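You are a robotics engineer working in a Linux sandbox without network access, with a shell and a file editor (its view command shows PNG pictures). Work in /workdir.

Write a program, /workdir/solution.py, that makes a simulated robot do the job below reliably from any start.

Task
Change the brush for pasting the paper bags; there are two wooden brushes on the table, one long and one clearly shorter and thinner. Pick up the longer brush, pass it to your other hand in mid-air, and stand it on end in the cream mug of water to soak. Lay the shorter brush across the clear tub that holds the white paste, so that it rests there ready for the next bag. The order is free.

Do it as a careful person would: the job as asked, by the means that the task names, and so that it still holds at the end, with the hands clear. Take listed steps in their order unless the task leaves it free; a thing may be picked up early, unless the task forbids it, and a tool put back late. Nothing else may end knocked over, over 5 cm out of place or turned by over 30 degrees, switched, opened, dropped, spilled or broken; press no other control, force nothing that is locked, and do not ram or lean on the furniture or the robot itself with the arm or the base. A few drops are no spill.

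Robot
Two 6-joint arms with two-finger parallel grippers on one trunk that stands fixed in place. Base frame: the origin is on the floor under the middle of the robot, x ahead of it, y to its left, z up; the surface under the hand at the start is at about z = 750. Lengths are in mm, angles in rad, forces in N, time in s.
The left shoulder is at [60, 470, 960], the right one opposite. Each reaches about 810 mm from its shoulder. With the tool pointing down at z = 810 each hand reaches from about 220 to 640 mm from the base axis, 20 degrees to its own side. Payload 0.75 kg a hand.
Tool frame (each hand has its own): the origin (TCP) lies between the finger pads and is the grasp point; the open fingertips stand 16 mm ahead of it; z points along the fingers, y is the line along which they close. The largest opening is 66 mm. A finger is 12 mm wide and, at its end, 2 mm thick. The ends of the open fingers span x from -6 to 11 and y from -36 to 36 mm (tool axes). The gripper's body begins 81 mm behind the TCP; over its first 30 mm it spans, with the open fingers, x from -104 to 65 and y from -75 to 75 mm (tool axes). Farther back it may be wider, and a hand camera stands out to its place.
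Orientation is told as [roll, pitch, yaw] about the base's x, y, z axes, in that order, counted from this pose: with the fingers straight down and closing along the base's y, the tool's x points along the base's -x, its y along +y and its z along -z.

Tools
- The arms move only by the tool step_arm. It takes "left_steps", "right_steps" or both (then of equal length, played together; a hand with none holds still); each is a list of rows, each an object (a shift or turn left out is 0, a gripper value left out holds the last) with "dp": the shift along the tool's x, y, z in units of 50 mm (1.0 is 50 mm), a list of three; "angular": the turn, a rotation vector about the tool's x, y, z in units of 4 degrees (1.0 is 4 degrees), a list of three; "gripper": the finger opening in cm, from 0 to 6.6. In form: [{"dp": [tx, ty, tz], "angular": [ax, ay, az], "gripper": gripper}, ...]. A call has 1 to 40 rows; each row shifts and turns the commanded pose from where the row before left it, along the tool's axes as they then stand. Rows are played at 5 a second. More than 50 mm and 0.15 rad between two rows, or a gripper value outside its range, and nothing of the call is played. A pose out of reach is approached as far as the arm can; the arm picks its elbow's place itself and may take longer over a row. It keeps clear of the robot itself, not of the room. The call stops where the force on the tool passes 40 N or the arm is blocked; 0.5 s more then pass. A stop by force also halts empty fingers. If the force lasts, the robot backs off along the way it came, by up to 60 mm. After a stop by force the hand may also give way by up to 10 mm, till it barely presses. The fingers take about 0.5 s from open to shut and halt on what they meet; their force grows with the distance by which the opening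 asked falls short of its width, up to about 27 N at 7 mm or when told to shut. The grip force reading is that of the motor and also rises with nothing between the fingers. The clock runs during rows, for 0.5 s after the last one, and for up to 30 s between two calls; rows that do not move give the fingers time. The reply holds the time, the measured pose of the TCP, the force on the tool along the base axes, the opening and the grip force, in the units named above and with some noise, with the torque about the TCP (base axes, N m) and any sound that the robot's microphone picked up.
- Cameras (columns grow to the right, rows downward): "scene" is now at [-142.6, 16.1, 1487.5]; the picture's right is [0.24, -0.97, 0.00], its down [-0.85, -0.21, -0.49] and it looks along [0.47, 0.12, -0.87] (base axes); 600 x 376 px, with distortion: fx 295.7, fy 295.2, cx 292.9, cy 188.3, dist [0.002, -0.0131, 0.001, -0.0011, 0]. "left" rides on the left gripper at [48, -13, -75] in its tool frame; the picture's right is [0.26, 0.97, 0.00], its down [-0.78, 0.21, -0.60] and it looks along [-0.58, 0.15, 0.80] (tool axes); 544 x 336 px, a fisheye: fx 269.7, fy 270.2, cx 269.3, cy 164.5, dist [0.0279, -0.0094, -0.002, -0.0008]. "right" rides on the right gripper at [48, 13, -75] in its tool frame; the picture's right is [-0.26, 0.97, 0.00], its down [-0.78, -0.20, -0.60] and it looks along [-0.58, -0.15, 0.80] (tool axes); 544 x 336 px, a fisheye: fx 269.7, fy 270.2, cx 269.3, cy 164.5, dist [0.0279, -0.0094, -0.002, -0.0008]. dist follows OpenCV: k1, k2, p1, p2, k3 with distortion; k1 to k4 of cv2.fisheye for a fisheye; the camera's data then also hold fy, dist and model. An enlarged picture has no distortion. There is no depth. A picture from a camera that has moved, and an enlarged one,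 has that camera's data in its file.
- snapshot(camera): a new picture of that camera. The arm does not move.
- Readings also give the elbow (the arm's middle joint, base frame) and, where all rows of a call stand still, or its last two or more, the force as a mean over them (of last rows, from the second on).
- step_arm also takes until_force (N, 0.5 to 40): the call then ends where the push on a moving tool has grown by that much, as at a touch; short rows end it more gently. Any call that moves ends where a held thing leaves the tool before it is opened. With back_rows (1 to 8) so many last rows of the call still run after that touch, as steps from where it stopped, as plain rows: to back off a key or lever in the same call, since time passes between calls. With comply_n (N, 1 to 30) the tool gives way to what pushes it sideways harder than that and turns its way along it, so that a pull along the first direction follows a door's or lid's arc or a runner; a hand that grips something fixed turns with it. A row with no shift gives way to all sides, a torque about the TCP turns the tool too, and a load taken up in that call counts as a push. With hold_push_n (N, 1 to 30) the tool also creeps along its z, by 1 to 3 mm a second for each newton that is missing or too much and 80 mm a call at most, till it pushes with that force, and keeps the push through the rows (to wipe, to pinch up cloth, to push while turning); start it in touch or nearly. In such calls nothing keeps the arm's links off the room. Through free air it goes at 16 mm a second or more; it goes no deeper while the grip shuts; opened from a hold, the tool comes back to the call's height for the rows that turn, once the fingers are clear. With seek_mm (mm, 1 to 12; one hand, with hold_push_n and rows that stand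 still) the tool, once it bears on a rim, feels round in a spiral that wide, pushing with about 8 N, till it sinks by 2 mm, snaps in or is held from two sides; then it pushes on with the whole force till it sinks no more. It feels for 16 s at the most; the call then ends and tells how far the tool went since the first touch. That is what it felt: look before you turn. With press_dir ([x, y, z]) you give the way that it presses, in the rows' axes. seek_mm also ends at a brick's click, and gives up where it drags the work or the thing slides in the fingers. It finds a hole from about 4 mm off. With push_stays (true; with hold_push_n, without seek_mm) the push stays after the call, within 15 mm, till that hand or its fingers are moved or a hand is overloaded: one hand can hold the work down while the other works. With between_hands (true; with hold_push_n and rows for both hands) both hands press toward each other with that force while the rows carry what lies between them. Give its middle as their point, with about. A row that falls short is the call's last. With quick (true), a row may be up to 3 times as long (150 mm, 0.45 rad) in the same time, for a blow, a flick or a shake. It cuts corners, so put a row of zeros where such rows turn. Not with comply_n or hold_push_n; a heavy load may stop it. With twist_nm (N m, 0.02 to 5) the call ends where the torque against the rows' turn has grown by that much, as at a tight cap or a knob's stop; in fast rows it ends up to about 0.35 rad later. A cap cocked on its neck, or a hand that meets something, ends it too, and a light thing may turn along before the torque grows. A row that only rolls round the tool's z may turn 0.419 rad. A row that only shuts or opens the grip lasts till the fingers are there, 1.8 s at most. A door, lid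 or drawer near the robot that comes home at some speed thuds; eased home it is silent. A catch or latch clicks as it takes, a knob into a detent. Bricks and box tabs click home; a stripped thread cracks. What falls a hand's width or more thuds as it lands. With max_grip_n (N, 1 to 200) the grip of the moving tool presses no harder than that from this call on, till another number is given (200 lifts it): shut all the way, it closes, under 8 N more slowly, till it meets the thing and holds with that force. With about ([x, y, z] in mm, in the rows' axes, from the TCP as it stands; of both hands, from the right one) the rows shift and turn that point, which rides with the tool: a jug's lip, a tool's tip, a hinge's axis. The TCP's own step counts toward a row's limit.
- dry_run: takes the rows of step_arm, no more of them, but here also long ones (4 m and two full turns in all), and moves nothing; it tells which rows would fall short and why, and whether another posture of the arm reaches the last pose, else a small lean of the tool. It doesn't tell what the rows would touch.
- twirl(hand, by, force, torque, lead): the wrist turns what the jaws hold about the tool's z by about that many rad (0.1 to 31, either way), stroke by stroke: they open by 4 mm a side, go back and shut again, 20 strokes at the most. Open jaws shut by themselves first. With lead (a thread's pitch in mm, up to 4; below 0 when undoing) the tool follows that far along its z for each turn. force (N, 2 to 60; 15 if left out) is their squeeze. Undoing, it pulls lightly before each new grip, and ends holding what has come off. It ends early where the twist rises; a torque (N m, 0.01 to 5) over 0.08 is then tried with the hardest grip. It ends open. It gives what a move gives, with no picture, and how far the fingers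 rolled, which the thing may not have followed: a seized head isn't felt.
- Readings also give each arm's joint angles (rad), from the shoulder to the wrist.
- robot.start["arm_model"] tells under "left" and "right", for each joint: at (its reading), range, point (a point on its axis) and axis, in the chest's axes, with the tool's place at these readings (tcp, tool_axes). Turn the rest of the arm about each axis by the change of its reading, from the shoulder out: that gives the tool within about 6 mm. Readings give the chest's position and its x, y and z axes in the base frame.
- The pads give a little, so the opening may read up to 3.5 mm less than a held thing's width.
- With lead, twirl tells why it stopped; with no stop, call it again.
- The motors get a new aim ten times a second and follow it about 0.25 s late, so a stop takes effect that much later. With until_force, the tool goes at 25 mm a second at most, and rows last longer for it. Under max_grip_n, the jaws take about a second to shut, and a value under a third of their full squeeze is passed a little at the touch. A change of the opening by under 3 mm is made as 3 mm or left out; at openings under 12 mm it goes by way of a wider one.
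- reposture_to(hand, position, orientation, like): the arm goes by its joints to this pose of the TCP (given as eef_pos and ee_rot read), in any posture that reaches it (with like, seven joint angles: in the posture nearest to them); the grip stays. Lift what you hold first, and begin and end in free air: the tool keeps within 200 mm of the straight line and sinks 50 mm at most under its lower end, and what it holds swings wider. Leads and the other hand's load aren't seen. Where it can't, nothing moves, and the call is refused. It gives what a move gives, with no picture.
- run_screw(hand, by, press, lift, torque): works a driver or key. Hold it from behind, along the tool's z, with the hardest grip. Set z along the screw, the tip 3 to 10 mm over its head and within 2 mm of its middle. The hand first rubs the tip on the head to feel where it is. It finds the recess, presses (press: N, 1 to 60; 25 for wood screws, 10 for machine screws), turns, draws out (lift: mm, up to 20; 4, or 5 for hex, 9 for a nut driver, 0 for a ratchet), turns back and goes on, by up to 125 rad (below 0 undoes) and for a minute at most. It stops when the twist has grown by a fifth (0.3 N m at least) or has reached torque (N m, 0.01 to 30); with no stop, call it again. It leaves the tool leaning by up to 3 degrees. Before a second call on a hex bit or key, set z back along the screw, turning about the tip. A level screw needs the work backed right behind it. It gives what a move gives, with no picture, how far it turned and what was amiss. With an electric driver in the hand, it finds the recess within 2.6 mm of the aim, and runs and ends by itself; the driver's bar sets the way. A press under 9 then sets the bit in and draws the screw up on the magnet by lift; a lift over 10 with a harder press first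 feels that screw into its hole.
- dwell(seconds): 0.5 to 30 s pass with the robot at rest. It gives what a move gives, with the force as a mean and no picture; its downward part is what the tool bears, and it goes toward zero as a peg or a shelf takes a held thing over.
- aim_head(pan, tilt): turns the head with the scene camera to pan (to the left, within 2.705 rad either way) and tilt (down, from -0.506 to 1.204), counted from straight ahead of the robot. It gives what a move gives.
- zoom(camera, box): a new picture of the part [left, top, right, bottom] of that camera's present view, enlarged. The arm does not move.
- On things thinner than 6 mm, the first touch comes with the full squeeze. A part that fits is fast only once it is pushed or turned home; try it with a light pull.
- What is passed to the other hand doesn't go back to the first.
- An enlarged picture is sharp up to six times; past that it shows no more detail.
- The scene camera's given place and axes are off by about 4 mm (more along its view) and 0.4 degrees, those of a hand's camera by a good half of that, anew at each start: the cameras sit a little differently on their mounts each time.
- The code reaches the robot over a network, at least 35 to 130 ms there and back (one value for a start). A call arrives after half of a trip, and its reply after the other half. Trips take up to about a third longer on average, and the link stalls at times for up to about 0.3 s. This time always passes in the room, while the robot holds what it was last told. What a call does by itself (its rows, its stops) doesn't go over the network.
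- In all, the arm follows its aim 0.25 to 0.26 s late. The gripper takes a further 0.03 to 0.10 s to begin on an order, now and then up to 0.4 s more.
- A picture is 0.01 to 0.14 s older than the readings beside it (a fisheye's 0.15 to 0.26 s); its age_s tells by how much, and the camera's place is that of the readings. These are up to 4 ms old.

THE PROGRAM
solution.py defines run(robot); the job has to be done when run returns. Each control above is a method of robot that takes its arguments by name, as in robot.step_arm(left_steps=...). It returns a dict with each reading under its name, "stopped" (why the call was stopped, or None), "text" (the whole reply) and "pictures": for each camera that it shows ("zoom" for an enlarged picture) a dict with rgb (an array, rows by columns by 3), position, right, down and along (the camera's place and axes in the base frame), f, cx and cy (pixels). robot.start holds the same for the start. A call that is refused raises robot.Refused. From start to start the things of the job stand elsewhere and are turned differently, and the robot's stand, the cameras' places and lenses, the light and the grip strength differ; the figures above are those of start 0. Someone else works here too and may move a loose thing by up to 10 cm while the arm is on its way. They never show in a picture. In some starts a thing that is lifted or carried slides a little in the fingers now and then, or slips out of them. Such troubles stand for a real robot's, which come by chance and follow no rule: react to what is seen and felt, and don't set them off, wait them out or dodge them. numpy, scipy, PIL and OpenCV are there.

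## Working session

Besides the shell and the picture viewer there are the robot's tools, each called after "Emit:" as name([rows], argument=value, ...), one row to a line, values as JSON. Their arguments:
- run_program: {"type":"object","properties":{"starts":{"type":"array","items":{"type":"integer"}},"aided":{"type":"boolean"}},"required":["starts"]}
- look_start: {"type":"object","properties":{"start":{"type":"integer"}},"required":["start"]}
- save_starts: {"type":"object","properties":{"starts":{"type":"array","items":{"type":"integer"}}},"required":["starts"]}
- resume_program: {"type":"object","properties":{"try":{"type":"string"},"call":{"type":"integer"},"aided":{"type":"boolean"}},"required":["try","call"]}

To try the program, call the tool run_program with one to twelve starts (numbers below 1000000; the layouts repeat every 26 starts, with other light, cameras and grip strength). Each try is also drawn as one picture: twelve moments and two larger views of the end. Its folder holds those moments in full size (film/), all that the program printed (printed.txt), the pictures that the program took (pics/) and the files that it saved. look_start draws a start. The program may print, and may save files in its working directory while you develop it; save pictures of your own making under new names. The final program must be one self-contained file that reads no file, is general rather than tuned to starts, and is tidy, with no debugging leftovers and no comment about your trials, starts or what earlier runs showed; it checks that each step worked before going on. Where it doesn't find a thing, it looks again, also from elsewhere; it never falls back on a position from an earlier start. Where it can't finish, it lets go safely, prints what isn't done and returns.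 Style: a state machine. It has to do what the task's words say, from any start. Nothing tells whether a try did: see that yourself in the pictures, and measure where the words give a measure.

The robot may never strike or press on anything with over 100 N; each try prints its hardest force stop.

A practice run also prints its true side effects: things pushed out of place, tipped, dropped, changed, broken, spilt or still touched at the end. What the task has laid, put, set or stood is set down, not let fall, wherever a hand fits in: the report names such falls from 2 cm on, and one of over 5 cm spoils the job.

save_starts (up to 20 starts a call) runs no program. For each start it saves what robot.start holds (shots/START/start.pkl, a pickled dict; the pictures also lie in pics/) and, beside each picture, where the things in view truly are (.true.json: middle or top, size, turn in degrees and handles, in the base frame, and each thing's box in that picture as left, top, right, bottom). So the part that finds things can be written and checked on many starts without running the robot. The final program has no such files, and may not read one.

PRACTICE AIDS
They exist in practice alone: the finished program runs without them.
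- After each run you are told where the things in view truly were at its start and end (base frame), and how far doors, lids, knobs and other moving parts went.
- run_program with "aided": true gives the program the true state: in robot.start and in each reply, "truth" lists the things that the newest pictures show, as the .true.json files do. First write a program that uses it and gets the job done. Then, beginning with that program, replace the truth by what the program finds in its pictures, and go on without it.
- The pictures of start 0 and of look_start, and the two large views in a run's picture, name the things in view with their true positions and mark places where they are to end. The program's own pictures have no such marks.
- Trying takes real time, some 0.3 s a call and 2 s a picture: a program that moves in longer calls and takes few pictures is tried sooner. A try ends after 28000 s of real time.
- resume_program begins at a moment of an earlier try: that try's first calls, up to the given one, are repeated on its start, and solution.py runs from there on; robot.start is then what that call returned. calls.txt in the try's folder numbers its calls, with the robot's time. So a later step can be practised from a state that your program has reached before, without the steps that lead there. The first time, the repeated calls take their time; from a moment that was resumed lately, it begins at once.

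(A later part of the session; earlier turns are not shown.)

```bash
cd /workdir && sed -n 75,175p src/e_job.py; cat src/d_rig.py
```

```text
    def obstacles(self, but=None):
        if self.mug is None or self.tub is None:
            return FIXTURES + [lambda points: points[..., 2] - MUG_RIM]
        brushes = list(self.lying.items()) + [(LONG, self.standing)] * (self.standing is not None)
        return (FIXTURES + [mug_body(self.mug, self.handle_ways), tub_body(self.tub)]
                + [rod(kind, brush) for kind, brush in brushes if kind is not but])

    def pick_plans(self, kind, hands, best_at, sequel):
        """The best pick of a lying brush, and the plan that sequel(hand, grip, obstacles) gives for it."""
        obstacles, tried = self.obstacles(but=kind), self.tried[self.pick_long if kind is LONG else self.pick_narrow]
        return min([best_pair(hand, pick_options(hand, kind, self.lying[kind], self.tub, obstacles, best_at, tried),
                              lambda grip: sequel(hand, grip, obstacles)) for hand in hands], key=total_cost)

    def plan_long(self):
        """The pick of the long brush, and how it gets into the mug. Once passed, it stays with its taker."""
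        if LONG in self.takers:
            plans = self.pick_plans(LONG, [self.takers[LONG]], LONG.best_grip,
                                    lambda hand, grip, obstacles: plan_stand(hand, grip, self.mug, obstacles))
            if np.isfinite(total_cost(plans)):
                return plans
        return self.pick_plans(LONG, HANDS, LONG.best_grip - GRIP_SPACING, lambda hand, grip, obstacles: plan_stand(
            OTHER[hand], receiving_grip(LONG, grip), self.mug, obstacles))

    def lay_directly(self, hand, grip, obstacles):
        return plan_lay(hand, grip, self.tub, obstacles, self.tried[self.lay_narrow])

    def lay_after_passing(self, hand, grip, obstacles):
        return plan_lay(OTHER[hand], receiving_grip(NARROW, grip), self.tub, obstacles, extra_cost=PASS_COST)

    def plan_narrow(self):
        """The pick of the narrow brush, and how it gets on the tub: by way of the other hand if that is far."""
        return min(self.pick_plans(NARROW, HANDS, NARROW.best_grip, self.lay_directly),
                   self.pick_plans(NARROW, HANDS, NARROW.best_grip + GRIP_SPACING, self.lay_after_passing),
                   key=total_cost)

    def room_for_narrow(self):
        """Balls that fill the way of the arms that are to move the narrow brush."""
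        plans = self.plan_narrow() if NARROW in self.lying else None
        if not np.isfinite(total_cost(plans)):
            return np.array([[*place(self.tub) + 100 * Z, 100]])
        return np.concatenate([arm_balls(plan.hand, solve_joints(plan.hand, raised(plan.pose, height)),
                                         tool_balls(WIDE_OPEN)) for plan in plans for height in (0, 90)])

    def hides_vessels(self, hand):
        targets = np.vstack([around(self.mug, MUG_RADIUS, (MUG_RIM,)), around(place(self.tub), 75, (TUB_RIM,))])
        return hidden_share(hand, self.rig.pose(hand), self.rig.tool(hand), targets) > 0.1

    def see_held(self, hand, views, slack):
        """The pose of the brush in a hand as pictures from the head show it, or None."""
        rig, (kind, grip) = self.rig, self.rig.held[hand]
        arm = arm_balls(hand, rig.joints(hand), tool_balls(rig.opening(hand)))
        brush = measure_brush(views, kind, rig.pose(hand) @ grip, held_at(grip), np.array([25, slack, slack]),
                              slack * DEG, arm)
        dbg_true(kind, brush)  #DBG
        return brush

    def held_ends(self, hand):
        kind, grip = self.rig.held[hand]
        return brush_ends(kind, self.rig.pose(hand) @ grip)

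    # ------------------------------------------------------------ shared moves

    def travel(self, hand, goal):
        rig, other = self.rig, OTHER[hand]
        obstacles = self.obstacles() + [heap(arm_balls(other, rig.joints(other), rig.tool(other)))]
        route = plan_route(hand, rig.pose(hand), goal, rig.tool(hand), obstacles)
        if route is None:
            raise Trouble(f"the {hand} arm finds no free way")
        rig.follow(hand, route, 28.0 if hand in rig.held else 38.0)

    def park(self, hand):
        if gap(self.rig.pose(hand), PARK[hand]) > 60:
            self.travel(hand, PARK[hand])

    def withdraw(self):
        if self.way_out:
            (hand, pose), self.way_out = self.way_out, None
            self.rig.move(hand, pose, 12.0)

    def line_up(self, hand, kind, pose, grip):
        """Steer the open fingers round a brush by the hand's own camera.

        Returns the pose of the brush as that camera saw it, and whether the fingers are ready to shut on it.
        """
        rig, s, brush, first = self.rig, held_at(grip), pose @ grip, pose
        on_table = along(brush, s)[2] < TABLE + 15
        play = np.clip(FINGERTIP - along(grip, s)[2] - 8, 4, 10)
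        if on_table:
            play += NARROW_OPENING / 2 * abs(pose[2, 1])  # the lower fingertip meets the table early
        for standoff, tolerance in ((HOVER, (15, 8, 15)), (NEAR, (10, 4, 10)), (0, (14, 7, play))):
            for _ in range(3 if standoff else 2):
                if standoff == 0 and on_table:
                    rig.open(hand, NARROW_OPENING)
                    rig.move(hand, raised(pose, -6), 10.0, may_touch=True)
                else:
                    rig.settle(hand, backed_off(pose, standoff), min(tolerance) * 0.7)
                self.way_out = hand, backed_off(pose, HOVER + 15)
                brush = measure_brush([self.eyes.from_hand(hand)], kind, brush, s, 15.0, 6 * DEG)
                if brush is None:
                    raise Trouble(f"the {hand} hand's camera does not find the {kind.name}")
                seen = inverse(pose) @ brush

# ---------------------------------------------------------------- motion

class Rig:
    """Moves the arms. The joints are soft, so every move starts from the measured pose."""

    def __init__(self, robot):
        self.robot, self.reading = robot, robot.start
        self.held = {}  # by hand: the kind of brush and the grip on it

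    def pose(self, hand):
        rotation = Rotation.from_euler("xyz", self.reading[hand + "_ee_rot"]).as_matrix()
        return pose_of(rotation @ TOOL_DOWN, self.reading[hand + "_eef_pos"])

    def joints(self, hand):
        return solve_joints(hand, self.pose(hand))

    def opening(self, hand):
        return self.reading[hand + "_width"]

    def grips_something(self, hand):
        return 2.0 < self.opening(hand) < 15.0

    def tool(self, hand):
        """Balls that fill the gripper and what it holds."""
        balls = tool_balls(self.opening(hand))
        return np.concatenate([balls, brush_balls(*self.held[hand])]) if hand in self.held else balls

    def play(self, hand, rows, may_touch=False):
        try:
            self.reading = self.robot.step_arm(**{hand + "_steps": rows})
        except self.robot.Refused as refusal:
            raise Trouble(f"a move of the {hand} arm was refused: {refusal}") from None
        dbg_move(self, hand, rows)  #DBG
        for holder in list(self.held):
            if not self.grips_something(holder):
                raise Trouble(f"the {self.held.pop(holder)[0].name} slipped out of the {holder} hand")
        if self.reading["stopped"] and not may_touch:
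            raise Trouble(f"the {hand} arm stopped: {self.reading['stopped']}")

    def open(self, hand, *openings):
        """Bring the fingers to these openings in turn. A call can end early, so the last one is checked."""
        for steps in (openings, openings[-1:], openings[-1:]):
            self.play(hand, [{"gripper": opening / 10} for opening in steps] + [{}])
            if abs(self.opening(hand) - openings[-1]) < 5:
                return
        raise Trouble(f"the {hand} hand does not open")

    def grasp(self, hand, kind, brush):
        grip = centred(inverse(self.pose(hand)) @ brush)
        self.play(hand, [{"gripper": 0}, {}])
        if not self.grips_something(hand):
            raise Trouble(f"the {hand} hand missed the {kind.name}")
        self.held[hand] = kind, grip

    def release(self, hand, opening):
        """Open the fingers step by step."""
        del self.held[hand]
        self.open(hand, 16, *np.arange(16, opening, 8), opening, opening)

    def follow(self, hand, poses, pace, may_touch=False):
        """Go through the poses, gently at both ends, by at most pace mm a row."""
        sizes = [max(gap(a, b), 280 * np.linalg.norm(twist(a, b))) for a, b in zip(poses, poses[1:])]
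        marks = np.r_[0, np.cumsum(sizes)]
        count = int(marks[-1] / pace) + 3
        if count > 39 and len(poses) > 2:
            self.follow(hand, poses[:len(poses) // 2 + 1], pace)
            return self.follow(hand, poses[len(poses) // 2:], pace)
        count = min(count, 39)
        speeds = np.minimum(np.minimum(np.arange(count), np.arange(count)[::-1]) + 1, 3)
        indices = np.interp(np.r_[0, np.cumsum(speeds)] / speeds.sum() * marks[-1], marks, np.arange(len(poses)))
        stops = [between(poses[i], poses[i + 1], np.array([index - i]))[0]
                 for index, i in zip(indices, np.minimum(indices.astype(int), len(poses) - 2))]
        self.play(hand, [{"dp": list(place(inverse(a) @ b) / 50), "angular": list(twist(a, b) / (4 * DEG))}
                         for a, b in zip(stops, stops[1:])] + [{}], may_touch)
        if gap(self.pose(hand), poses[-1]) > 45:
            raise Trouble(f"the {hand} arm did not get where it was sent")

    def move(self, hand, goal, pace, may_touch=False):
        self.follow(hand, [self.pose(hand), goal], pace, may_touch)

    def settle(self, hand, goal, tolerance=3.0, tries=4):
        """Move, and correct the pose until it is read within the tolerance."""
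        for _ in range(tries):
            pose = self.pose(hand)
            if gap(pose, goal) < tolerance and np.linalg.norm(twist(pose, goal)) < 0.6 * DEG * tolerance:
                return
            self.move(hand, goal, 15.0)
```

```bash
cd /workdir && cat src/c_plan.py src/x_dbg.py
```

```text
# ---------------------------------------------------------------- planning
# A grip is the pose of a brush in the tool frame.

PICK_OPENING, NARROW_OPENING = 38.0, 26.0
NEAR, HOVER, LOOK_HEIGHT = 28.0, 65.0, 95.0
GRIP_SPACING = 70.0
LEAN = 24 * DEG
PASS_COST = 6.0


@dataclass
class Plan:
    hand: str
    pose: np.ndarray
    grip: np.ndarray
    cost: float


def make_grip(s, side, slant, depth):
    """The brush crosses the fingers at s, depth ahead of the TCP, its bristles towards side * x."""
    direction = scaled(side * np.cos(slant), X) + scaled(np.sin(slant), Z)
    return frame(scaled(depth, Z) - scaled(s, direction), direction, Z)


def grip_of(pose, brush):
    grip = inverse(pose) @ brush
    return frame(place(grip), axis_of(grip), Z)


def centred(grip):
    """The grip once the closing fingers have brought the brush into their middle."""
    return frame(place(grip) * [1, 0, 1], axis_of(grip) * [1, 0, 1], Z)


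def held_at(grip):
    """How far from its butt the fingers hold a brush."""
    return -grip[..., 0, 3] / grip[..., 0, 0]


def backed_off(poses, distance=HOVER):
    return poses @ shift(-distance * Z)


def raised(poses, height):
    return shift(height * Z) @ poses


def cheapest(hand, poses, grips, costs):
    best = np.argmin(costs)
    return Plan(hand, poses[best], np.broadcast_to(grips, poses.shape)[best], costs[best])


def repetition(poses, tried):
    """A cost for being like poses that have been tried already."""
    scale = np.array([0.5, 0.5, 0.5, 40])
    return sum(5 * np.exp(-np.sum(((poses - pose) / scale) ** 2, axis=(-2, -1))) for pose in tried)


def over_paste(tub, points):
    """The cost of having the fingers at these points: the paste would stick to them."""
    return 10 * np.clip(1 - beyond_rim(tub, points) / 25, 0, 1) ** 2


def pick_options(hand, kind, brush, tub, obstacles, best_at, tried):
    """Poses, grips and costs for taking a lying brush, best at best_at from its butt."""
    s, side, slant, roll = combinations(np.arange(25, kind.wood - 5, 10.0), (-1, 1),
                                        np.arange(-30, 31, 15) * DEG, np.arange(-68, 69, 4) * DEG)
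    points = along(brush, s)
    on_table = points[:, 2] < TABLE + 15
    room = points[:, 2] - ground(tub, points) - 6 * ~on_table
    grips = make_grip(s, side, slant, np.clip(FINGERTIP - room, -5, FINGERTIP - 5))
    poses = frame(place(brush), axis_of(brush)) @ turn(X, roll) @ inverse(grips)
    costs = ((roll / np.where(on_table, 13 * DEG, 30 * DEG)) ** 2 + (slant / (25 * DEG)) ** 2
             + np.sqrt(1 + ((s - best_at) / 15) ** 2) + 0.7 * (side > 0) + over_paste(tub, points))
    costs += (fingers_cost(hand, poses, NARROW_OPENING, obstacles)
              + sum(fingers_cost(hand, backed_off(poses, standoff), PICK_OPENING, obstacles) / 2
                    for standoff in (NEAR, HOVER)))
    return poses, grips, costs + repetition(poses, tried)


def fingers_cost(hand, poses, opening, obstacles):
    """The awkwardness of poses in which the open fingertips may touch the table."""
    obstacles = [obstacle for obstacle in obstacles if obstacle is not table_top]
    return awkwardness(hand, poses, tool_balls(opening), obstacles + [lambda p: table_top(p) + 12], 12.0)


def receiving_grip(kind, grip):
    s = held_at(grip)
    s = s + GRIP_SPACING if s < 0.45 * kind.wood else min(s - GRIP_SPACING, kind.best_grip)
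    return make_grip(s, -1, 0.0, -7.0)


def plan_meeting(giver, kind, grip, joints, spot, obstacles, tried):
    """Where the giver offers a brush, near spot, and where the other hand takes it."""
    taker, taken = OTHER[giver], receiving_grip(kind, grip)
    x, y, z, yaw, roll = combinations(np.arange(320, 521, 40), np.arange(-160, 161, 40), (TABLE + 180, TABLE + 215),
                                      np.r_[-45:46:15, 135:226:15] * DEG, np.arange(45, 86, 20) * DEG)
    direction = heading(yaw)
    brush = frame(np.stack([x, y, z], -1) - held_at(taken) * direction, direction)
    inward = np.sign(direction[:, 0]) * (-1 if giver == "left" else 1)
    offer = brush @ turn(X, inward * roll) @ inverse(grip)
    take = brush @ turn(X, inward * (roll - 135 * DEG)) @ inverse(taken)
    tool = tool_balls(WIDE_OPEN)
    costs = crowding(brush_balls(kind, brush), obstacles, 50.0) + repetition(offer, tried)
    for hand, poses in ((giver, offer), (taker, take)):
        costs += awkwardness(hand, poses, tool, obstacles, 35.0) + strain(solve_joints(hand, backed_off(poses, 90)))
    costs += (dot(*[along(brush, kind.balance)[:, :2] - spot[:2]] * 2) / 150 ** 2 + (z - TABLE) / 100
              + np.linalg.norm(solve_joints(giver, offer) - joints, axis=-1) / 2)
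    return cheapest(giver, offer, grip, costs), cheapest(taker, take, taken, costs)


def in_mug(mug, towards, lean):
    """The long brush with its bristles on the mug's floor, leaning evenly across the middle."""
    direction = -np.sin(lean) * towards - np.cos(lean) * Z
    tip = mug + (MUG_RIM - MUG_FLOOR) * (-Z - np.tan(lean) / 2 * towards)
    return frame(tip - LONG.length * direction, direction, towards)


def over_mug(brush, mug, height):
    """The brush moved so that its bristles are this high over the middle of the mug."""
    return shift(mug + height * Z - along(brush, LONG.length)) @ brush


def hidden_share(hand, poses, tool, targets):
    """The share of the targets that an arm hides from the head."""
    balls = arm_balls(hand, solve_joints(hand, poses), tool)
    offsets = targets - NECK - NECK_TO_EYE * X
    return screened(balls, NECK + NECK_TO_EYE * X, unit(offsets), np.linalg.norm(offsets, axis=-1), 15).mean(-1)


def plan_stand(hand, grip, mug, obstacles, tried=(), joints=None, keep_free=None):
    """The pose that leans the long brush in the mug, out of the way of the balls keep_free."""
    towards, roll = combinations(np.arange(0, 360, 15) * DEG, np.arange(0, 360, 10) * DEG)
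    brush = in_mug(mug, heading(towards), LEAN)
    hovering = over_mug(brush, mug, 50)
    poses, above = [b @ turn(X, roll) @ inverse(grip) for b in (brush, hovering)]
    tool = tool_balls(WIDE_OPEN)
    costs = (awkwardness(hand, poses, tool, obstacles, 30.0) + awkwardness(hand, above, tool, obstacles)
             + awkwardness(hand, backed_off(poses, 80), tool, obstacles, 30.0) / 2)
    free = np.isfinite(costs)
    targets = np.concatenate([carry(hovering[free], scaled(np.linspace(170, LONG.length, 6), X)),
                              np.broadcast_to(mug, (free.sum(), 2, 3))], axis=1)
    costs[free] += 10 * hidden_share(hand, above[free], tool, targets)
    costs += 150 * np.clip(dot(axis_of(brush), unit(mug - NECK)) - 0.75, 0, None) ** 2
    costs += 6 * np.clip(axis_of(poses, 2)[:, 2], 0, None) ** 2 + repetition(poses, tried)
    if joints is not None:
        costs += np.linalg.norm(solve_joints(hand, above) - joints, axis=-1) / 2
    if keep_free is not None:
        resting = brush_balls(LONG, in_mug(mug, heading(towards), RESTING_LEAN))
        costs += 10 * np.clip(1 - clearances(resting, [heap(keep_free)])[:, 0] / 110, 0, None) ** 2
    return cheapest(hand, poses, grip, costs)


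def plan_lay(hand, grip, tub, obstacles, tried=(), extra_cost=0.0):
    """The pose that holds the narrow brush level across the tub."""
    yaw, flip, roll, aside, slide = combinations(np.arange(-30, 31, 10) * DEG, (-90 * DEG, 90 * DEG),
                                                 np.arange(-45, 46, 7.5) * DEG, (-20.0, 0.0, 20.0), (0.0, 10.0))
    direction = axis_of(tub @ turn(Z, yaw + flip))
    middle = along(tub, aside) + NARROW.radius(NARROW.balance) * Z
    brush = frame(middle - scaled(NARROW.balance + slide, direction), direction)
    poses = brush @ turn(X, roll) @ inverse(grip)
    tool = tool_balls(NARROW_OPENING)
    costs = (awkwardness(hand, poses, tool, obstacles) + awkwardness(hand, raised(poses, LOOK_HEIGHT), tool, obstacles)
             + 2 * hidden_share(hand, poses, tool, carry(brush, scaled(np.linspace(0, NARROW.wood, 8), X)))
             + over_paste(tub, along(brush, held_at(grip))) + repetition(poses, tried)
             + (yaw / (30 * DEG)) ** 2 + (roll / (25 * DEG)) ** 2 + (aside / 25) ** 2 + (slide / 15) ** 2)
    return cheapest(hand, poses, grip, costs + extra_cost)


def best_pair(hand, options, sequel):
    """The pick that goes best with what follows it, and that sequel; each way round is weighed."""
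    poses, grips, costs = options
    picks = [cheapest(hand, poses, grips, np.where(grips[:, 0, 0] * side > 0, costs, np.inf)) for side in (-1, 1)]
    return min([(pick, sequel(pick.grip)) for pick in picks if np.isfinite(pick.cost)], key=total_cost, default=None)


def total_cost(plans):
    return np.inf if plans is None else sum(plan.cost for plan in plans)


def plan_look(hand, spot, obstacles):
    """A pose from which the hand's camera sees the table round a spot, between the open fingers."""
    yaw, roll, pitch = combinations(np.arange(-180, 180, 15) * DEG, np.arange(-20, 21, 10) * DEG,
                                    np.arange(-30, 11, 10) * DEG)
    rotation = turn(Z, yaw) @ pose_of(TOOL_DOWN, np.zeros(3)) @ turn(X, roll) @ turn(Y, -pitch)
    poses = shift(spot) @ rotation @ shift([70, 0, -200])
    sight = unit(carry(poses, HAND_CAMERA[None])[:, 0] - spot)
    costs = (awkwardness(hand, poses, tool_balls(WIDE_OPEN), obstacles, 40.0) + 3 * np.cos(yaw) ** 2
             + dot(*[sight - unit(Z + 0.15 * X)] * 2) / 0.2 ** 2)
    return cheapest(hand, poses, np.eye(4), costs)


def plan_put_down(hand, kind, grip, spot, obstacles):
    """A pose that lays a held brush on a free part of the table near a spot."""
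    x, y, yaw, roll = combinations(*[np.arange(-160, 161, 40)] * 2, np.arange(0, 360, 15) * DEG,
                                   np.arange(-20, 21, 20) * DEG)
    middle = np.stack([spot[0] + x, spot[1] + y, np.full(x.shape, TABLE + 14)], axis=-1)
    brush = frame(middle - kind.length / 2 * heading(yaw), heading(yaw))
    poses = brush @ turn(X, roll) @ inverse(grip)
    costs = (fingers_cost(hand, poses, NARROW_OPENING, obstacles) + crowding(brush_balls(kind, brush), obstacles)
             + strain(solve_joints(hand, raised(poses, HOVER))) + np.hypot(x, y) / 100 + np.abs(roll))
    return cheapest(hand, poses, grip, costs)


def plan_route(hand, start, goal, tool, obstacles):
    """Poses on a free way from start to goal, or None. Joints move evenly between waypoints."""
    first, last = solve_joints(hand, start), solve_joints(hand, goal)
    ends = clearances(arm_balls(hand, np.array([first, last]), tool), obstacles)
    needed = np.minimum(ends.min(0) - 2, 25)
    lifts = [[solve_joints(hand, raised(pose, height)) for height in (0, 50, 110)] for pose in (start, goal)]
    detours = [[a, b] for a in lifts[0] for b in lifts[1]]
    random = np.random.default_rng(0)
    spread = np.array([0.4, 0.4, 0.4, 0.6, 0.4, 0.8])
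    for _ in range(150):
        via = np.clip((first + last) / 2 + spread * random.normal(size=6), JOINT_LOW, JOINT_HIGH)
        detours.append([lifts[0][random.integers(3)], via, lifts[1][random.integers(3)]])
    best, best_cost = None, np.inf
    for detour in detours:
        waypoints = np.array([first] + detour + [last])
        steps = np.linalg.norm(np.diff(waypoints, axis=0) * [2, 2, 1.5, 0.7, 1, 0.7], axis=1)
        if steps.sum() >= best_cost:
            continue
        marks = np.r_[0, np.cumsum(steps)]
        samples = np.linspace(0, marks[-1], int(marks[-1] / 0.04) + 2)
        joints = np.stack([np.interp(samples, marks, q) for q in waypoints.T], axis=-1)
        if np.any(joints < np.minimum(JOINT_LOW, first) - 1e-6) or np.any(joints > np.maximum(JOINT_HIGH, first) + 1e-6):
            continue
        room = clearances(arm_balls(hand, joints, tool), obstacles).min(0)
        cost = steps.sum() + np.sum(np.clip(np.minimum(ends.min(0), 50) - room, 0, None)) / 25
        if np.all(room >= needed) and cost < best_cost:
            best, best_cost = joints, cost
    return None if best is None else links(hand, best)[2]



import pickle as _pk, builtins as _bi, time as _time
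np.set_printoptions(precision=1, suppress=True, linewidth=200)
_LOG, DBG, _T, _N = [], {}, {}, {'state': '', 'job': None}
_OUT, _PK = open('dbg.txt', 'w'), open('log.pkl', 'wb')
def dbg(*a):
    _bi.print(*a, file=_OUT, flush=True)
def dbg_move(rig, hand, rows):
    r = rig.reading
    dbg(f"      t{r['time']:.0f} {hand[0]} n{len(rows)} p{place(rig.pose(hand))} q{np.round(np.degrees(rig.joints(hand))).astype(int)} F{np.round(r[hand+'_ft_force']).astype(int)} w{r[hand+'_width']} g{r[hand+'_grasp_force']}", r['stopped'] or '', *[f'{k}: {v}' for k, v in r.items() if 'sound' in k or 'hear' in k])
    for line in r['text'].split('\n'):
        if 'out of reach' in line or 'heard' in line or 'sound' in line or 'thud' in line: dbg('   NOTE', line[:260])
    if r['stopped']: dbg('   TEXT', r['text'][:300].replace('\n', ' | '))
def dbg_pic(cam, reply):
    truth = [t for t in reply.get('truth', []) if 'yaw' in t]
    for t in truth: _T[t['name']] = t
    j = _N['job']
    _LOG.append(dict(tag=_N['state'], cam=cam, truth=truth, held={h: (k.name, g) for h, (k, g) in j.rig.held.items()}, reading={k: v for k, v in j.rig.reading.items() if k not in ('pictures', 'truth', 'text', 'arm_model')}, **({} if cam == 'zoom' else {'hand': cam})))
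    _pk.dump(_LOG[-1], _PK); _PK.flush()
    dbg(f"    pic#{len(_LOG)-1} {cam}")
def dbg_state(job, state):
    _N['state'], _N['job'] = state.__name__, job
    if state.__name__ != 'choose': dbg('STATE', state.__name__, f"t{job.rig.reading['time']:.0f} cpu{_time.process_time():.0f}")
def dbg_brush(b, kind):
    if b is None: return 'None'
    u = axis_of(b)
    return f"mid{along(b, kind.length/2)} yaw{np.degrees(np.arctan2(u[1],u[0])):.1f} el{np.degrees(np.arcsin(u[2])):.1f}"
def _true(name, kind=None):
    t = _T.get(name)
    if not t: return ''
    el = f" el{np.degrees(np.arcsin(np.clip((t['foot_top_z'][1]-t['foot_top_z'][0]-9)/kind.length,0,1))):.0f}" if kind else ''
    return f"TRUE {t['centre']} yaw{t['yaw']}{el} foot{t['foot_top_z'][0]}"
def dbg_true(kind, b):
    dbg('  held', dbg_brush(b, kind), _true('paste brush' if kind is LONG else 'narrow brush', kind))
def dbg_world(j):
    dbg('  mug', j.mug, len(j.handle_ways), _true('mug')); dbg('  tub', place(j.tub), round(np.degrees(np.arctan2(j.tub[1,0], j.tub[0,0]))), _true('paste tub'))
    dbg('  long', dbg_brush(j.lying.get(LONG, j.standing), LONG), _true('paste brush', LONG)); dbg('  narrow', dbg_brush(j.lying.get(NARROW), NARROW), _true('narrow brush', NARROW))
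def dbg_guess(*a):
    _pk.dump(('guess', len(_LOG) - 1, a), _PK); _PK.flush()

def dbg_tip(j, b):
    t, m = _T.get('paste brush'), _T.get('mug')
    if not t or not m: return
    ext = t['foot_top_z'][1] - t['foot_top_z'][0]; el = 1.0
    for _ in range(4): el = np.arcsin(np.clip((ext - 9 * np.cos(el)) / 341, 0, 1))
    tip = np.array(t['centre']) + 170.5 * (heading(t['yaw'] * DEG) * np.cos(el) - Z * np.sin(el))
    mug = np.array(m['centre']) - 19 * heading(m['yaw'] * DEG); mug[2] = MUG_RIM
    dbg('  TIPERR', along(b, 341) - j.mug - tip + mug, 'true', tip - mug)
```

```bash
cd /workdir && cat src/b_view.py src/b_find.py
```

```text
# ---------------------------------------------------------------- pictures

def tints(rgb):
    """How red and how yellow colours are, whatever their brightness."""
    logs = np.log(rgb + 6.0)
    return logs[..., 0] - logs[..., 1], logs[..., 1] - logs[..., 2]


def colour_cast(rgb):
    """The factors by which a camera tints white and grey things."""
    red, yellow = tints(rgb)
    neutral = (np.abs(red) < 0.2) & (np.abs(yellow) < 0.2) & (rgb[..., 1] > 90) & (rgb.max(-1) < 245)
    if neutral.mean() < 0.02:
        return np.ones(3)
    return np.exp([np.median(red[neutral]), 0, -np.median(yellow[neutral])])


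def developed(rgb, cast):
    """A picture without its colour cast, and with the colour restored that bright places lose."""
    plain = (rgb + 25 * (rgb / 255) ** 6) / cast
    red, green, blue = np.moveaxis(plain, -1, 0)
    plain[..., 0] = np.where(rgb[..., 0] > 248, np.maximum(red, green * (green / (blue + 1)) ** 0.6), red)
    return cv2.GaussianBlur(plain.astype(np.float32), (0, 0), 0.6)


def within(value, low, high, soft):
    return np.clip(np.minimum(value - low, high - value) / soft + 0.5, 0, 1)


def looks_like(rgb, hues, strengths):
    red, yellow = tints(rgb)
    return (within(np.arctan2(yellow, red) / DEG, *hues, 6) * within(np.hypot(red, yellow), *strengths, 0.04)
            * within(rgb[..., 0], 35, np.inf, 15))


def wooden(rgb):
    return looks_like(rgb, (47, 69), (0.25, 0.56))


def creamy(rgb):
    return looks_like(rgb, (44, 95), (0.08, 0.30))


class View:
    """A picture with the camera that took it."""

    def __init__(self, picture, cast):
        self.rgb = developed(picture["rgb"], cast)
        self.eye = np.asarray(picture["position"], float)
        self.axes = np.array([picture["right"], picture["down"], picture["along"]], float)
        self.focal = np.array([picture["f"], picture.get("fy", picture["f"])])
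        self.centre = np.array([picture["cx"], picture["cy"]])
        self.fisheye = picture["dist"] if picture.get("model") == "fisheye" else None

    def pixels(self, points):
        local = (points - self.eye) @ self.axes.T
        off_axis, depth = np.linalg.norm(local[..., :2], axis=-1) + 1e-9, local[..., 2]
        if self.fisheye is None:
            scale = 1 / np.maximum(depth, 1e-3)
        else:
            angle = np.minimum(np.arctan2(off_axis, depth), 1.4)
            scale = angle * np.polyval([*self.fisheye[::-1], 1], angle ** 2) / off_axis
        return scaled(scale, local[..., :2]) * self.focal + self.centre

    def colours(self, points):
        """What the picture shows at these points; black where they are outside it."""
        pixels = self.pixels(points).astype(np.float32).reshape(-1, points.shape[-2], 2)
        parts = [cv2.remap(self.rgb, pixels[i:i + 30000], None, cv2.INTER_LINEAR)
                 for i in range(0, len(pixels), 30000)]
        return np.concatenate(parts).reshape(points.shape)

    def at_height(self, rays, z):
        return self.eye + scaled((z - self.eye[2]) / rays[..., 2], rays)

    def align(self, seen, known):
        """Correct the camera's axes so that what it shows at one point is seen at the other."""
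        self.axes = carry(swivel(seen - self.eye, known - self.eye), self.axes)


def stitched(pictures):
    """One picture from enlarged parts of the same view."""
    focal = max(part["f"] for part in pictures)
    corners = np.array([(np.array([(0, 0), part["rgb"].shape[1::-1]]) - [part["cx"], part["cy"]]) * focal / part["f"]
                        for part in pictures])
    centre = -corners.min((0, 1))
    width, height = (corners.max((0, 1)) + centre).astype(int)
    rgb = np.zeros((height, width, 3), np.uint8)
    for part, (origin, _) in zip(pictures, corners + centre):
        scale = focal / part["f"]
        cv2.warpAffine(np.ascontiguousarray(part["rgb"]), np.array([[scale, 0, origin[0]], [0, scale, origin[1]]]),
                       (width, height), rgb, cv2.INTER_LINEAR, cv2.BORDER_TRANSPARENT)
    return dict(pictures[0], rgb=rgb, f=focal, cx=centre[0], cy=centre[1])


def level_grid(middle, reach, step):
    """Points round middle at its height, with x along the first index and y along the second."""
    offsets = [np.arange(-half, half + step / 2, step) for half in np.broadcast_to(reach, 2)]
    return middle + np.stack(np.meshgrid(*offsets, [0.0], indexing="ij"), axis=-1)[:, :, 0]

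# ---------------------------------------------------------------- finding the mug and the tub

ROUND = heading(np.arange(0, 360, 10) * DEG)
RESTING_LEAN = 34 * DEG


def best_spot(spots, scores):
    best = np.unravel_index(np.argmax(scores), scores.shape)
    return spots[best], scores[best]


def lightness(view, points):
    return np.log(view.colours(points).mean(-1) + 10)


def rim_centre(view, spot):
    """The exact middle of the rim's inner edge, from a spot near it."""
    ways, radii = heading(np.arange(0, 360, 3) * DEG), MUG_BORE + np.arange(-4, 3.1, 0.1)
    for _ in range(2):
        rise = ndimage.gaussian_filter1d(lightness(view, spot + ways[:, None] * radii[:, None]), 5, axis=1, order=1)
        edge = radii[np.argmax(rise, axis=1)]
        circle = least_squares(lambda c: ways[:, :2] @ c[:2] + c[2] - edge, [0, 0, MUG_BORE], loss="cauchy", f_scale=0.4)
        spot = spot + [*circle.x[:2], 0]
    return spot


def find_mug(view, middle, reach):
    """The middle of the mug's rim, or None. The body is a cream patch, the rim a light ring."""
    spots = level_grid(np.r_[middle[:2], MUG_RIM], reach, 8.0)
    body = np.concatenate([28 * ROUND[::4] - depth * Z for depth in (0, 55, 85)])
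    spot, share = best_spot(spots, creamy(view.colours(spots[..., None, :] + body)).mean(-1))
    spots = level_grid(spot, 30, 1.0)
    inner, rim, outer = [lightness(view, spots[..., None, :] + radius * ROUND)
                         for radius in (MUG_BORE - 3, MUG_BORE + 2, MUG_RADIUS + 3)]
    spot, ring = best_spot(spots, np.clip(np.minimum(rim - inner, np.abs(rim - outer)) / 0.12, 0, 1).mean(-1))
    dbg(f"    mug share {share:.2f} ring {ring:.2f}")  #DBG
    return rim_centre(view, spot) if share > 0.4 and ring > 0.55 else None


def handle_ways(view, mug):
    """The directions in which the mug's handle may stick out; the body can hide some."""
    arch = [mug + reach * ROUND - depth * Z for reach, depth in ((52, 17), (64, 23), (72, 36), (70, 52), (58, 68))]
    red, yellow = tints(view.colours(np.stack(arch, axis=1)))
    share = (within(red, -0.1, 0.27, 0.05) * within(yellow, 0.04, 0.35, 0.03)).mean(-1)
    return ROUND[share > min(0.7, share.max() - 0.1)]


def tub_outline():
    """Points round the tub's rim in its own frame, and the outward direction at each."""
    angles = np.arange(0, 360, 5) * DEG
    rays = heading(angles) * np.r_[TUB_HALF, 0]
    points = rays / np.max(np.abs(rays[:, :2]) / TUB_HALF, axis=1, keepdims=True)
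    core = np.clip(points, -np.r_[TUB_HALF - TUB_CORNER, 0], np.r_[TUB_HALF - TUB_CORNER, 0])
    normals = unit(points - core)
    return core + TUB_CORNER * normals, normals


def find_tub(view, middle, reach, trust=0.0):
    """The tub's frame, on the middle of its rim, or None. It is an outline round lumpy white paste.

    A match close to the middle is favoured by trust, which makes up for what an arm hides.
    """
    step, margin = 1.5, 80
    spots = level_grid(np.r_[middle[:2], TUB_RIM], np.add(reach, margin * step), step)
    rgb = view.colours(spots)
    light = np.log(rgb.mean(-1) + 10)
    slope = sum(part * ndimage.gaussian_filter(light, 0.8, order) for part, order in ((1, (1, 0)), (1j, (0, 1))))
    edges = ndimage.gaussian_filter(slope ** 2 / (np.abs(slope) ** 2 + 0.02 ** 2), 1.0)
    bare = looks_like(rgb, (10, 43), (0.33, 1.0))
    pale = ndimage.minimum_filter(within(np.hypot(*tints(rgb)), -1, 0.15, 0.05) * (rgb[..., 1] > 60), 5)
    paste = ndimage.uniform_filter(pale * within(np.abs(slope), 0.006, np.inf, 0.006), 50)
    favour = trust * (np.linalg.norm((spots - middle)[..., :2], axis=-1) < 15)
    paste = np.where(favour > 0, 1.0, paste)
    cells = np.argwhere(ndimage.maximum_filter(paste, 25)[margin:-margin:2, margin:-margin:2] > 0.3) * 2 + margin
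    if not len(cells):
        return None

    def values(image, offsets):
        rows, columns = np.round(offsets[:, :2] / step).astype(int).T
        return image.ravel()[(cells @ [image.shape[1], 1])[:, None] + rows * image.shape[1] + columns]

    best, best_score = None, 0.0
    for yaw in np.arange(0, 180, 3) * DEG:
        points, normals = [carry(turn(Z, yaw), part) for part in tub_outline()]
        facing = (normals[:, 0] - 1j * normals[:, 1]) ** 2
        scores = ((values(edges, points) * facing).real + values(bare, points + 6 * normals) / 2
                  - values(bare, points - 4 * normals)).mean(-1) * np.minimum(paste[tuple(cells.T)] / 0.3, 1)
        cell, score = best_spot(cells, scores + favour[tuple(cells.T)])
        if score > best_score:
            best, best_score = shift(spots[tuple(cell)]) @ turn(Z, yaw), score
            note = paste[tuple(cell)], len(cells)  #DBG
    dbg(f"    tub score {best_score:.2f} paste {note[0]:.2f} {note[1]}")  #DBG
    return best if best_score > 0.4 else None


# ---------------------------------------------------------------- finding the brushes

@dataclass
class Trace:
    """A wooden handle in a picture, as rays from the camera."""
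    eye: np.ndarray
    focal: float
    sides: np.ndarray  # along its two edges
    ends: np.ndarray
    whole: np.ndarray  # for each end: the wood stops there, it is not just hidden
    tufts: np.ndarray  # for each end: how clearly a ferrule goes on from it

    def flipped(self):
        return Trace(self.eye, self.focal, self.sides[::-1], self.ends[::-1], self.whole[::-1], self.tufts[::-1])


def facing(view, line):
    """The same line with its y axis across the line of sight."""
    return frame(place(line), axis_of(line), place(line) - view.eye)


def strip(view, line, s, t):
    return view.colours(along(line, s)[:, None] + scaled(t, axis_of(line, 1)))


def seek_handle(view, line, s, pivot, reach, swing):
    """The line of the clearest wooden stripe over the stretch s that passes within reach at the pivot."""
    line, half = facing(view, line), 130
    core = ndimage.uniform_filter1d(wooden(strip(view, line, s, np.arange(-half, half + 1.0))), 7, axis=1)
    stripe = core - np.maximum(np.roll(core, 13, 1), np.roll(core, -13, 1))
    offset, slope = combinations(np.arange(-reach, reach + 1.0), np.arange(-swing, swing + 1e-6, 0.01))
    columns = np.clip(np.round(offset[:, None] + slope[:, None] * (s - pivot)).astype(int) + half, 0, 2 * half)
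    best = np.argmax(stripe[np.arange(len(s)), columns].mean(-1) * (1 - 0.3 * (offset / reach) ** 2))
    return line @ shift([pivot, offset[best], 0]) @ turn(Z, np.arctan(slope[best])) @ shift(-pivot * X)


def runs(mask):
    return np.flatnonzero(np.diff(np.r_[0, mask.astype(int), 0])).reshape(-1, 2)


def covers(lanes):
    """Where something in front lies over the middle one of three lanes and on beside it."""
    return lanes[:, 1] & (lanes[:, 0] | lanes[:, 2])


def trace_handle(view, line, first, last):
    """The handle that lies on a line between first and last, or None."""
    s, t = np.arange(first - 60, last + 60.0), np.arange(-16, 16.1, 0.25)
    middle = len(t) // 2
    rgb = ndimage.uniform_filter1d(strip(view, line, s, t), 3, axis=0)
    wood = wooden(rgb)
    present = (wood[:, middle - 8:middle + 9].mean(1) > 0.4) & (s >= first) & (s <= last)
    present = ndimage.binary_opening(present, np.ones(5))
    if present.sum() < 25:
        return None
    lanes = ndimage.uniform_filter1d(rgb, 9, axis=1)[:, [middle - 44, middle, middle + 44]]
    dark = (lanes[..., 0] < 0.5 * np.median(lanes[present, 1, 0])) & (tints(lanes)[0] < 0.25)
    joined = ndimage.binary_closing(present | dark[:, 1], np.ones(14))
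    start, stop = max(runs(joined), key=lambda run: present[run[0]:run[1]].sum())
    rows = start + np.flatnonzero(present[start:stop])
    if len(rows) < 25:
        return None

    contrast = np.linalg.norm(ndimage.gaussian_filter1d(rgb, 1.5, axis=1, order=1), axis=-1)
    sides = []
    for row in rows[2:-2:3]:
        band = max(runs(ndimage.binary_closing(wood[row] > 0.4, np.ones(7))),
                   key=lambda run: min(run[1], middle + 12) - max(run[0], middle - 12), default=(0, 0))
        if 6 <= band[0] and band[1] <= len(t) - 6:
            edges = [edge - 6 + np.argmax(contrast[row, edge - 6:edge + 6]) for edge in band]
            sides.append(along(line, s[row]) + scaled(t[edges], axis_of(line, 1)))
    if len(sides) < 6:
        return None

    hidden = covers(dark) | covers(creamy(lanes) > 0.5) | (looks_like(lanes[:, 1], (44, 95), (0.2, 0.6)) > 0.5)
    stands_out = np.linalg.norm(np.diff(np.log(lanes + 10), axis=1), axis=-1).min(1)
    tuft = np.clip(stands_out / 0.3, 0, 1) * within(tints(lanes[:, 1])[0], -1, 0.25, 0.1)
    beyond = np.array([rows[0] - np.arange(3, 50), rows[-1] + np.arange(3, 50)])
    return Trace(view.eye, view.focal[0], unit(np.swapaxes(sides, 0, 1) - view.eye),
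                 unit(along(line, s[rows[[0, -1]]]) - view.eye),
                 hidden[beyond[:, :20]].mean(1) < 0.4, tuft[beyond].mean(1))


def passing(eye, rays, brush):
    """Where rays pass a brush: how far along it, how far aside, how far away, and at what angle."""
    direction, offset = axis_of(brush), place(brush) - eye
    cosine, normal = rays @ direction, np.cross(direction, rays)
    sine = np.linalg.norm(normal, axis=-1)
    s = (cosine * (rays @ offset) - offset @ direction) / sine ** 2
    return s, normal @ offset / sine, rays @ offset + s * cosine, np.arctan2(sine, cosine)


def trace_errors(trace, kind, brush, blur):
    """How far a trace is from the outline of a brush, whose edges the picture shows blur pixels too far out."""
    s, aside, distance, _ = passing(trace.eye, trace.sides, brush)
    sides = ([[-1], [1]] * aside - kind.radius(s)) / distance * trace.focal - blur
    sides = sides / (1 + (sides / 2) ** 2) ** np.where(sides < 0, 0.5, 0.25) * 6 / np.sqrt(sides.size)
    s, _, distance, angle = passing(trace.eye, trace.ends, brush)
    ends = np.array([0, kind.wood])
    bulge = kind.radius(ends) / np.tan(angle)
    overshoot = s - ends - [-abs(bulge[0]), bulge[1]]
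    overshoot = np.where(trace.whole, overshoot, [min(overshoot[0], 0), max(overshoot[1], 0)])
    ends = overshoot / (1.5 + 1.5 * distance / trace.focal / np.sin(angle))
    return np.r_[sides.ravel(), ends / (1 + (ends / 3) ** 2) ** 0.25]


def fit_brush(traces, kind, guess, pivot, slack, swing):
    """The pose that explains the traces best, and its misfit.

    The guess is trusted within slack (mm along the guess's axes) at the pivot and within swing in direction.
    """
    def posed(change):
        return guess @ shift(pivot * X + change[:3]) @ turn(Z, change[3]) @ turn(Y, change[4]) @ shift(-pivot * X)

    def errors(change):
        return np.concatenate([trace_errors(trace, kind, posed(change), change[5]) for trace in traces]
                              + [change[:3] / slack, change[3:5] / swing, change[5:] / 0.5])

    result = least_squares(errors, np.zeros(6), x_scale=[5, 5, 5, 0.03, 0.03, 0.5], max_nfev=30)
    DBG['bias'] = result.x[5]  #DBG
    return posed(result.x), 2 * result.cost / len(traces)


def measure_brush(views, kind, guess, pivot, slack, swing, screen=None):
    """The pose of a brush that is expected near the guess, or None. The balls of screen may hide its ends."""
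    dbg_guess(kind.name, guess, pivot, slack, swing, screen)  #DBG
    traces = []
    for view in views:
        line = seek_handle(view, guess, np.arange(0, kind.wood, 3.0), pivot, 45, 0.5)
        trace = trace_handle(view, line, -70, kind.wood + 150)
        if trace is None:
            return None
        if screen is not None:
            trace.whole &= ~screened(screen, view.eye, trace.ends, passing(view.eye, trace.ends, guess)[2] + 30, 18)
        traces.append(trace)
    brush, misfit = fit_brush(traces, kind, guess, pivot, slack, swing)
    dbg("    measure", *[f"n{t.sides.shape[1]} whole{t.whole.astype(int)}" for t in traces], f"misfit {misfit:.1f} bias {DBG['bias']:.2f}", 'd', (along(brush, pivot) - along(guess, pivot)) @ guess[:3, :3], 'a', np.degrees(axis_of(brush) @ guess[:3, 1:3]))  #DBG
    DBG['traces'] = traces  #DBG
    return brush if misfit < 70 else None


def find_handles(view, middle, reach):
    """Traces of the longest wooden stripes in a stretch of the table."""
    spots = level_grid(np.r_[middle[:2], TABLE + 30], reach, 1.5)
    points = spots[ndimage.binary_opening(wooden(view.colours(spots)) > 0.5, np.ones((3, 3)))]
    normals, traces = heading(np.arange(180) * DEG), []
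    while len(points) > 60 and len(traces) < 5:
        offsets = np.round((points - middle) @ normals.T / 2).astype(int) + 500
        votes = ndimage.uniform_filter1d([np.bincount(row, minlength=1000) for row in offsets.T], 5, axis=1)
        index, offset = np.unravel_index(np.argmax(votes), votes.shape)
        near = np.abs(offsets[:, index] - offset) <= 5
        line = frame(np.median(points[near], axis=0), np.cross(Z, normals[index]))
        line = seek_handle(view, line, np.arange(-150, 150, 2.0), 0.0, 10, 0.1)
        traces.append(trace_handle(view, line, -320, 320))
        points = points[~near]
    return [trace for trace in traces if trace]


def resting_pose(view, trace, kind, tub):
    """How a brush must lie on the table or the tub to give this trace, butt first, and the misfit."""
    heights = np.arange(TABLE + 5, TABLE + 130, 4.0)
    butt, end = [view.at_height(ray, z) for ray, z in zip(trace.ends, combinations(heights, heights))]
    direction, missing = unit(end - butt), kind.wood - np.linalg.norm(end - butt, axis=-1)
    share = 0.5 + (int(trace.whole[1]) - int(trace.whole[0])) / 2
    brush = frame(butt - scaled(share * missing, direction), direction)
    s = np.linspace(0, kind.length, 60)
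    points = carry(brush, scaled(s, X))
    room = points[..., 2] - 5 - ground(tub, points)
    room = np.where(ground(tub, points) == PASTE_TOP, room - np.clip(room, -20, 0), room)
    misfit = ((room[:, s < kind.balance].min(1) / 4) ** 2 + (room[:, s > kind.balance].min(1) / 4) ** 2
              + (np.where(trace.whole.all(), missing, np.minimum(missing, 0)) / (0.025 * kind.wood)) ** 2
              + (np.maximum(missing - 70, 0) / 6) ** 2 + 3 * np.minimum(np.abs(direction[:, 2]) / 0.1, 1))
    return brush[np.argmin(misfit)], misfit.min()


def find_standing(view, mug):
    """The pose of the long brush if it leans in the mug, or None."""
    towards, veer, lean = combinations(np.arange(0, 360, 3) * DEG, np.arange(-18, 19, 6) * DEG,
                                       np.arange(16, 41, 2) * DEG)
    up = scaled(np.sin(lean), heading(towards + veer)) + scaled(np.cos(lean), Z)
    rest = mug + (MUG_BORE - 7) * heading(towards)
    butt = rest + scaled(LONG.length - (MUG_RIM - MUG_FLOOR) / up[:, 2], up)
    shaft = wooden(view.colours(butt[:, None] - np.arange(4, 230, 6.0)[:, None] * up[:, None])).mean(-1)
    span = np.linalg.norm(np.cross(up, unit(butt - view.eye)), axis=-1)
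    best = np.argmax(shaft * (1 + span / 3) - np.abs(veer) / 5 - np.abs(lean - RESTING_LEAN) / 2)
    dbg(f"    standing score {shaft[best]:.2f} towards {towards[best]/DEG:.0f} veer {veer[best]/DEG:.0f} lean {lean[best]/DEG:.0f}")  #DBG
    return frame(butt[best], -up[best], X) if shaft[best] > 0.65 else None


def find_lying(view, middle, reach, tub, standing):
    """The poses of the lying brushes that a picture shows, by kind."""
    options = []
    for number, found in enumerate(find_handles(view, middle, reach)):
        if standing is not None and np.abs(passing(view.eye, found.sides, standing)[1]).mean() < 20:
            continue
        for kind in (LONG, NARROW) if standing is None else (NARROW,):
            for trace in (found, found.flipped()):
                brush, misfit = resting_pose(view, trace, kind, tub)
                misfit += fit_brush([trace], kind, brush, kind.wood / 2, 10.0, 3 * DEG)[1]
                misfit += 8 * (1 + trace.tufts[0] - trace.tufts[1]) + 6 * np.sum(~trace.whole)
                if misfit < 70: dbg(f"    handle {number} {kind.name} n{trace.sides.shape[1]} whole{trace.whole.astype(int)} tufts{trace.tufts} misfit {misfit:.1f} bias {DBG['bias']:.2f}", dbg_brush(brush, kind))  #DBG
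                options.append((misfit, number, kind, brush))
    brushes, used = {}, set()
    for misfit, number, kind, brush in sorted(options, key=lambda option: option[0]):
        if misfit < 45 and kind not in brushes and number not in used:
            brushes[kind] = brush
            used.add(number)
    return brushes


def lies_across(tub, brush):
    """Whether the narrow brush rests level on the rim, balanced over the tub, with both ends beyond it."""
    points = along(brush, np.array([0, NARROW.balance, NARROW.length]))
    butt, balance, tip = beyond_rim(tub, points)
    return np.all(np.abs(points[:, 2] - TUB_RIM - 5) < 14) and min(butt, tip) > 5 and balance < -12


class Eyes:
    """Takes the pictures."""

    def __init__(self, robot):
        self.robot, pictures = robot, robot.start["pictures"]
        self.casts = {camera: colour_cast(picture["rgb"]) for camera, picture in pictures.items()}
        self.size = np.array(pictures["scene"]["rgb"].shape[1::-1])
        self.scene = View(pictures["scene"], 1.0)

    def aim(self, pan, tilt):
        self.robot.aim_head(pan=float(pan), tilt=float(tilt))
        ahead, left, up = (turn(Z, pan) @ turn(Y, tilt))[:3, :3].T
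        self.scene.eye, self.scene.axes = NECK + NECK_TO_EYE * heading(pan), np.array([-left, -up, ahead])

    def enlarged(self, middle, width):
        half = self.size / 2 * min(width / self.size[0], 1)
        middle = np.clip(middle, half, self.size - half)
        reply = self.robot.zoom(camera="scene", box=[int(edge) for edge in np.r_[middle - half, middle + half]])
        dbg_pic("zoom", reply)  #DBG
        return reply["pictures"]["zoom"]

    def overview(self, pan, tilt):
        self.aim(pan, tilt)
        parts = [self.enlarged(self.size / 2 + (right, down), 206) for right in (-100, 100) for down in (-85, 40)]
        return View(stitched(parts), self.casts["scene"])

    def close_up(self, points, aside=0.0):
        """A picture that holds the points. Turning the head aside from them shifts the camera, as for stereo."""
        x, y, z = (points.min(0) + points.max(0)) / 2 - NECK
        self.aim(np.arctan2(y, x) + aside, min(np.arctan2(-z, np.hypot(x, y) - NECK_TO_EYE), 0.95))
        pixels = self.scene.pixels(points)
        low, high = pixels.min(0) - 10, pixels.max(0) + 10
        width = max(100, *(high - low) * self.size[0] / self.size)
        return View(self.enlarged((low + high) / 2, width), self.casts["scene"])

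    def from_hand(self, hand):
        reply = self.robot.snapshot(camera=hand)
        dbg_pic(hand, reply)  #DBG
        return View(reply["pictures"][hand], self.casts[hand])
```

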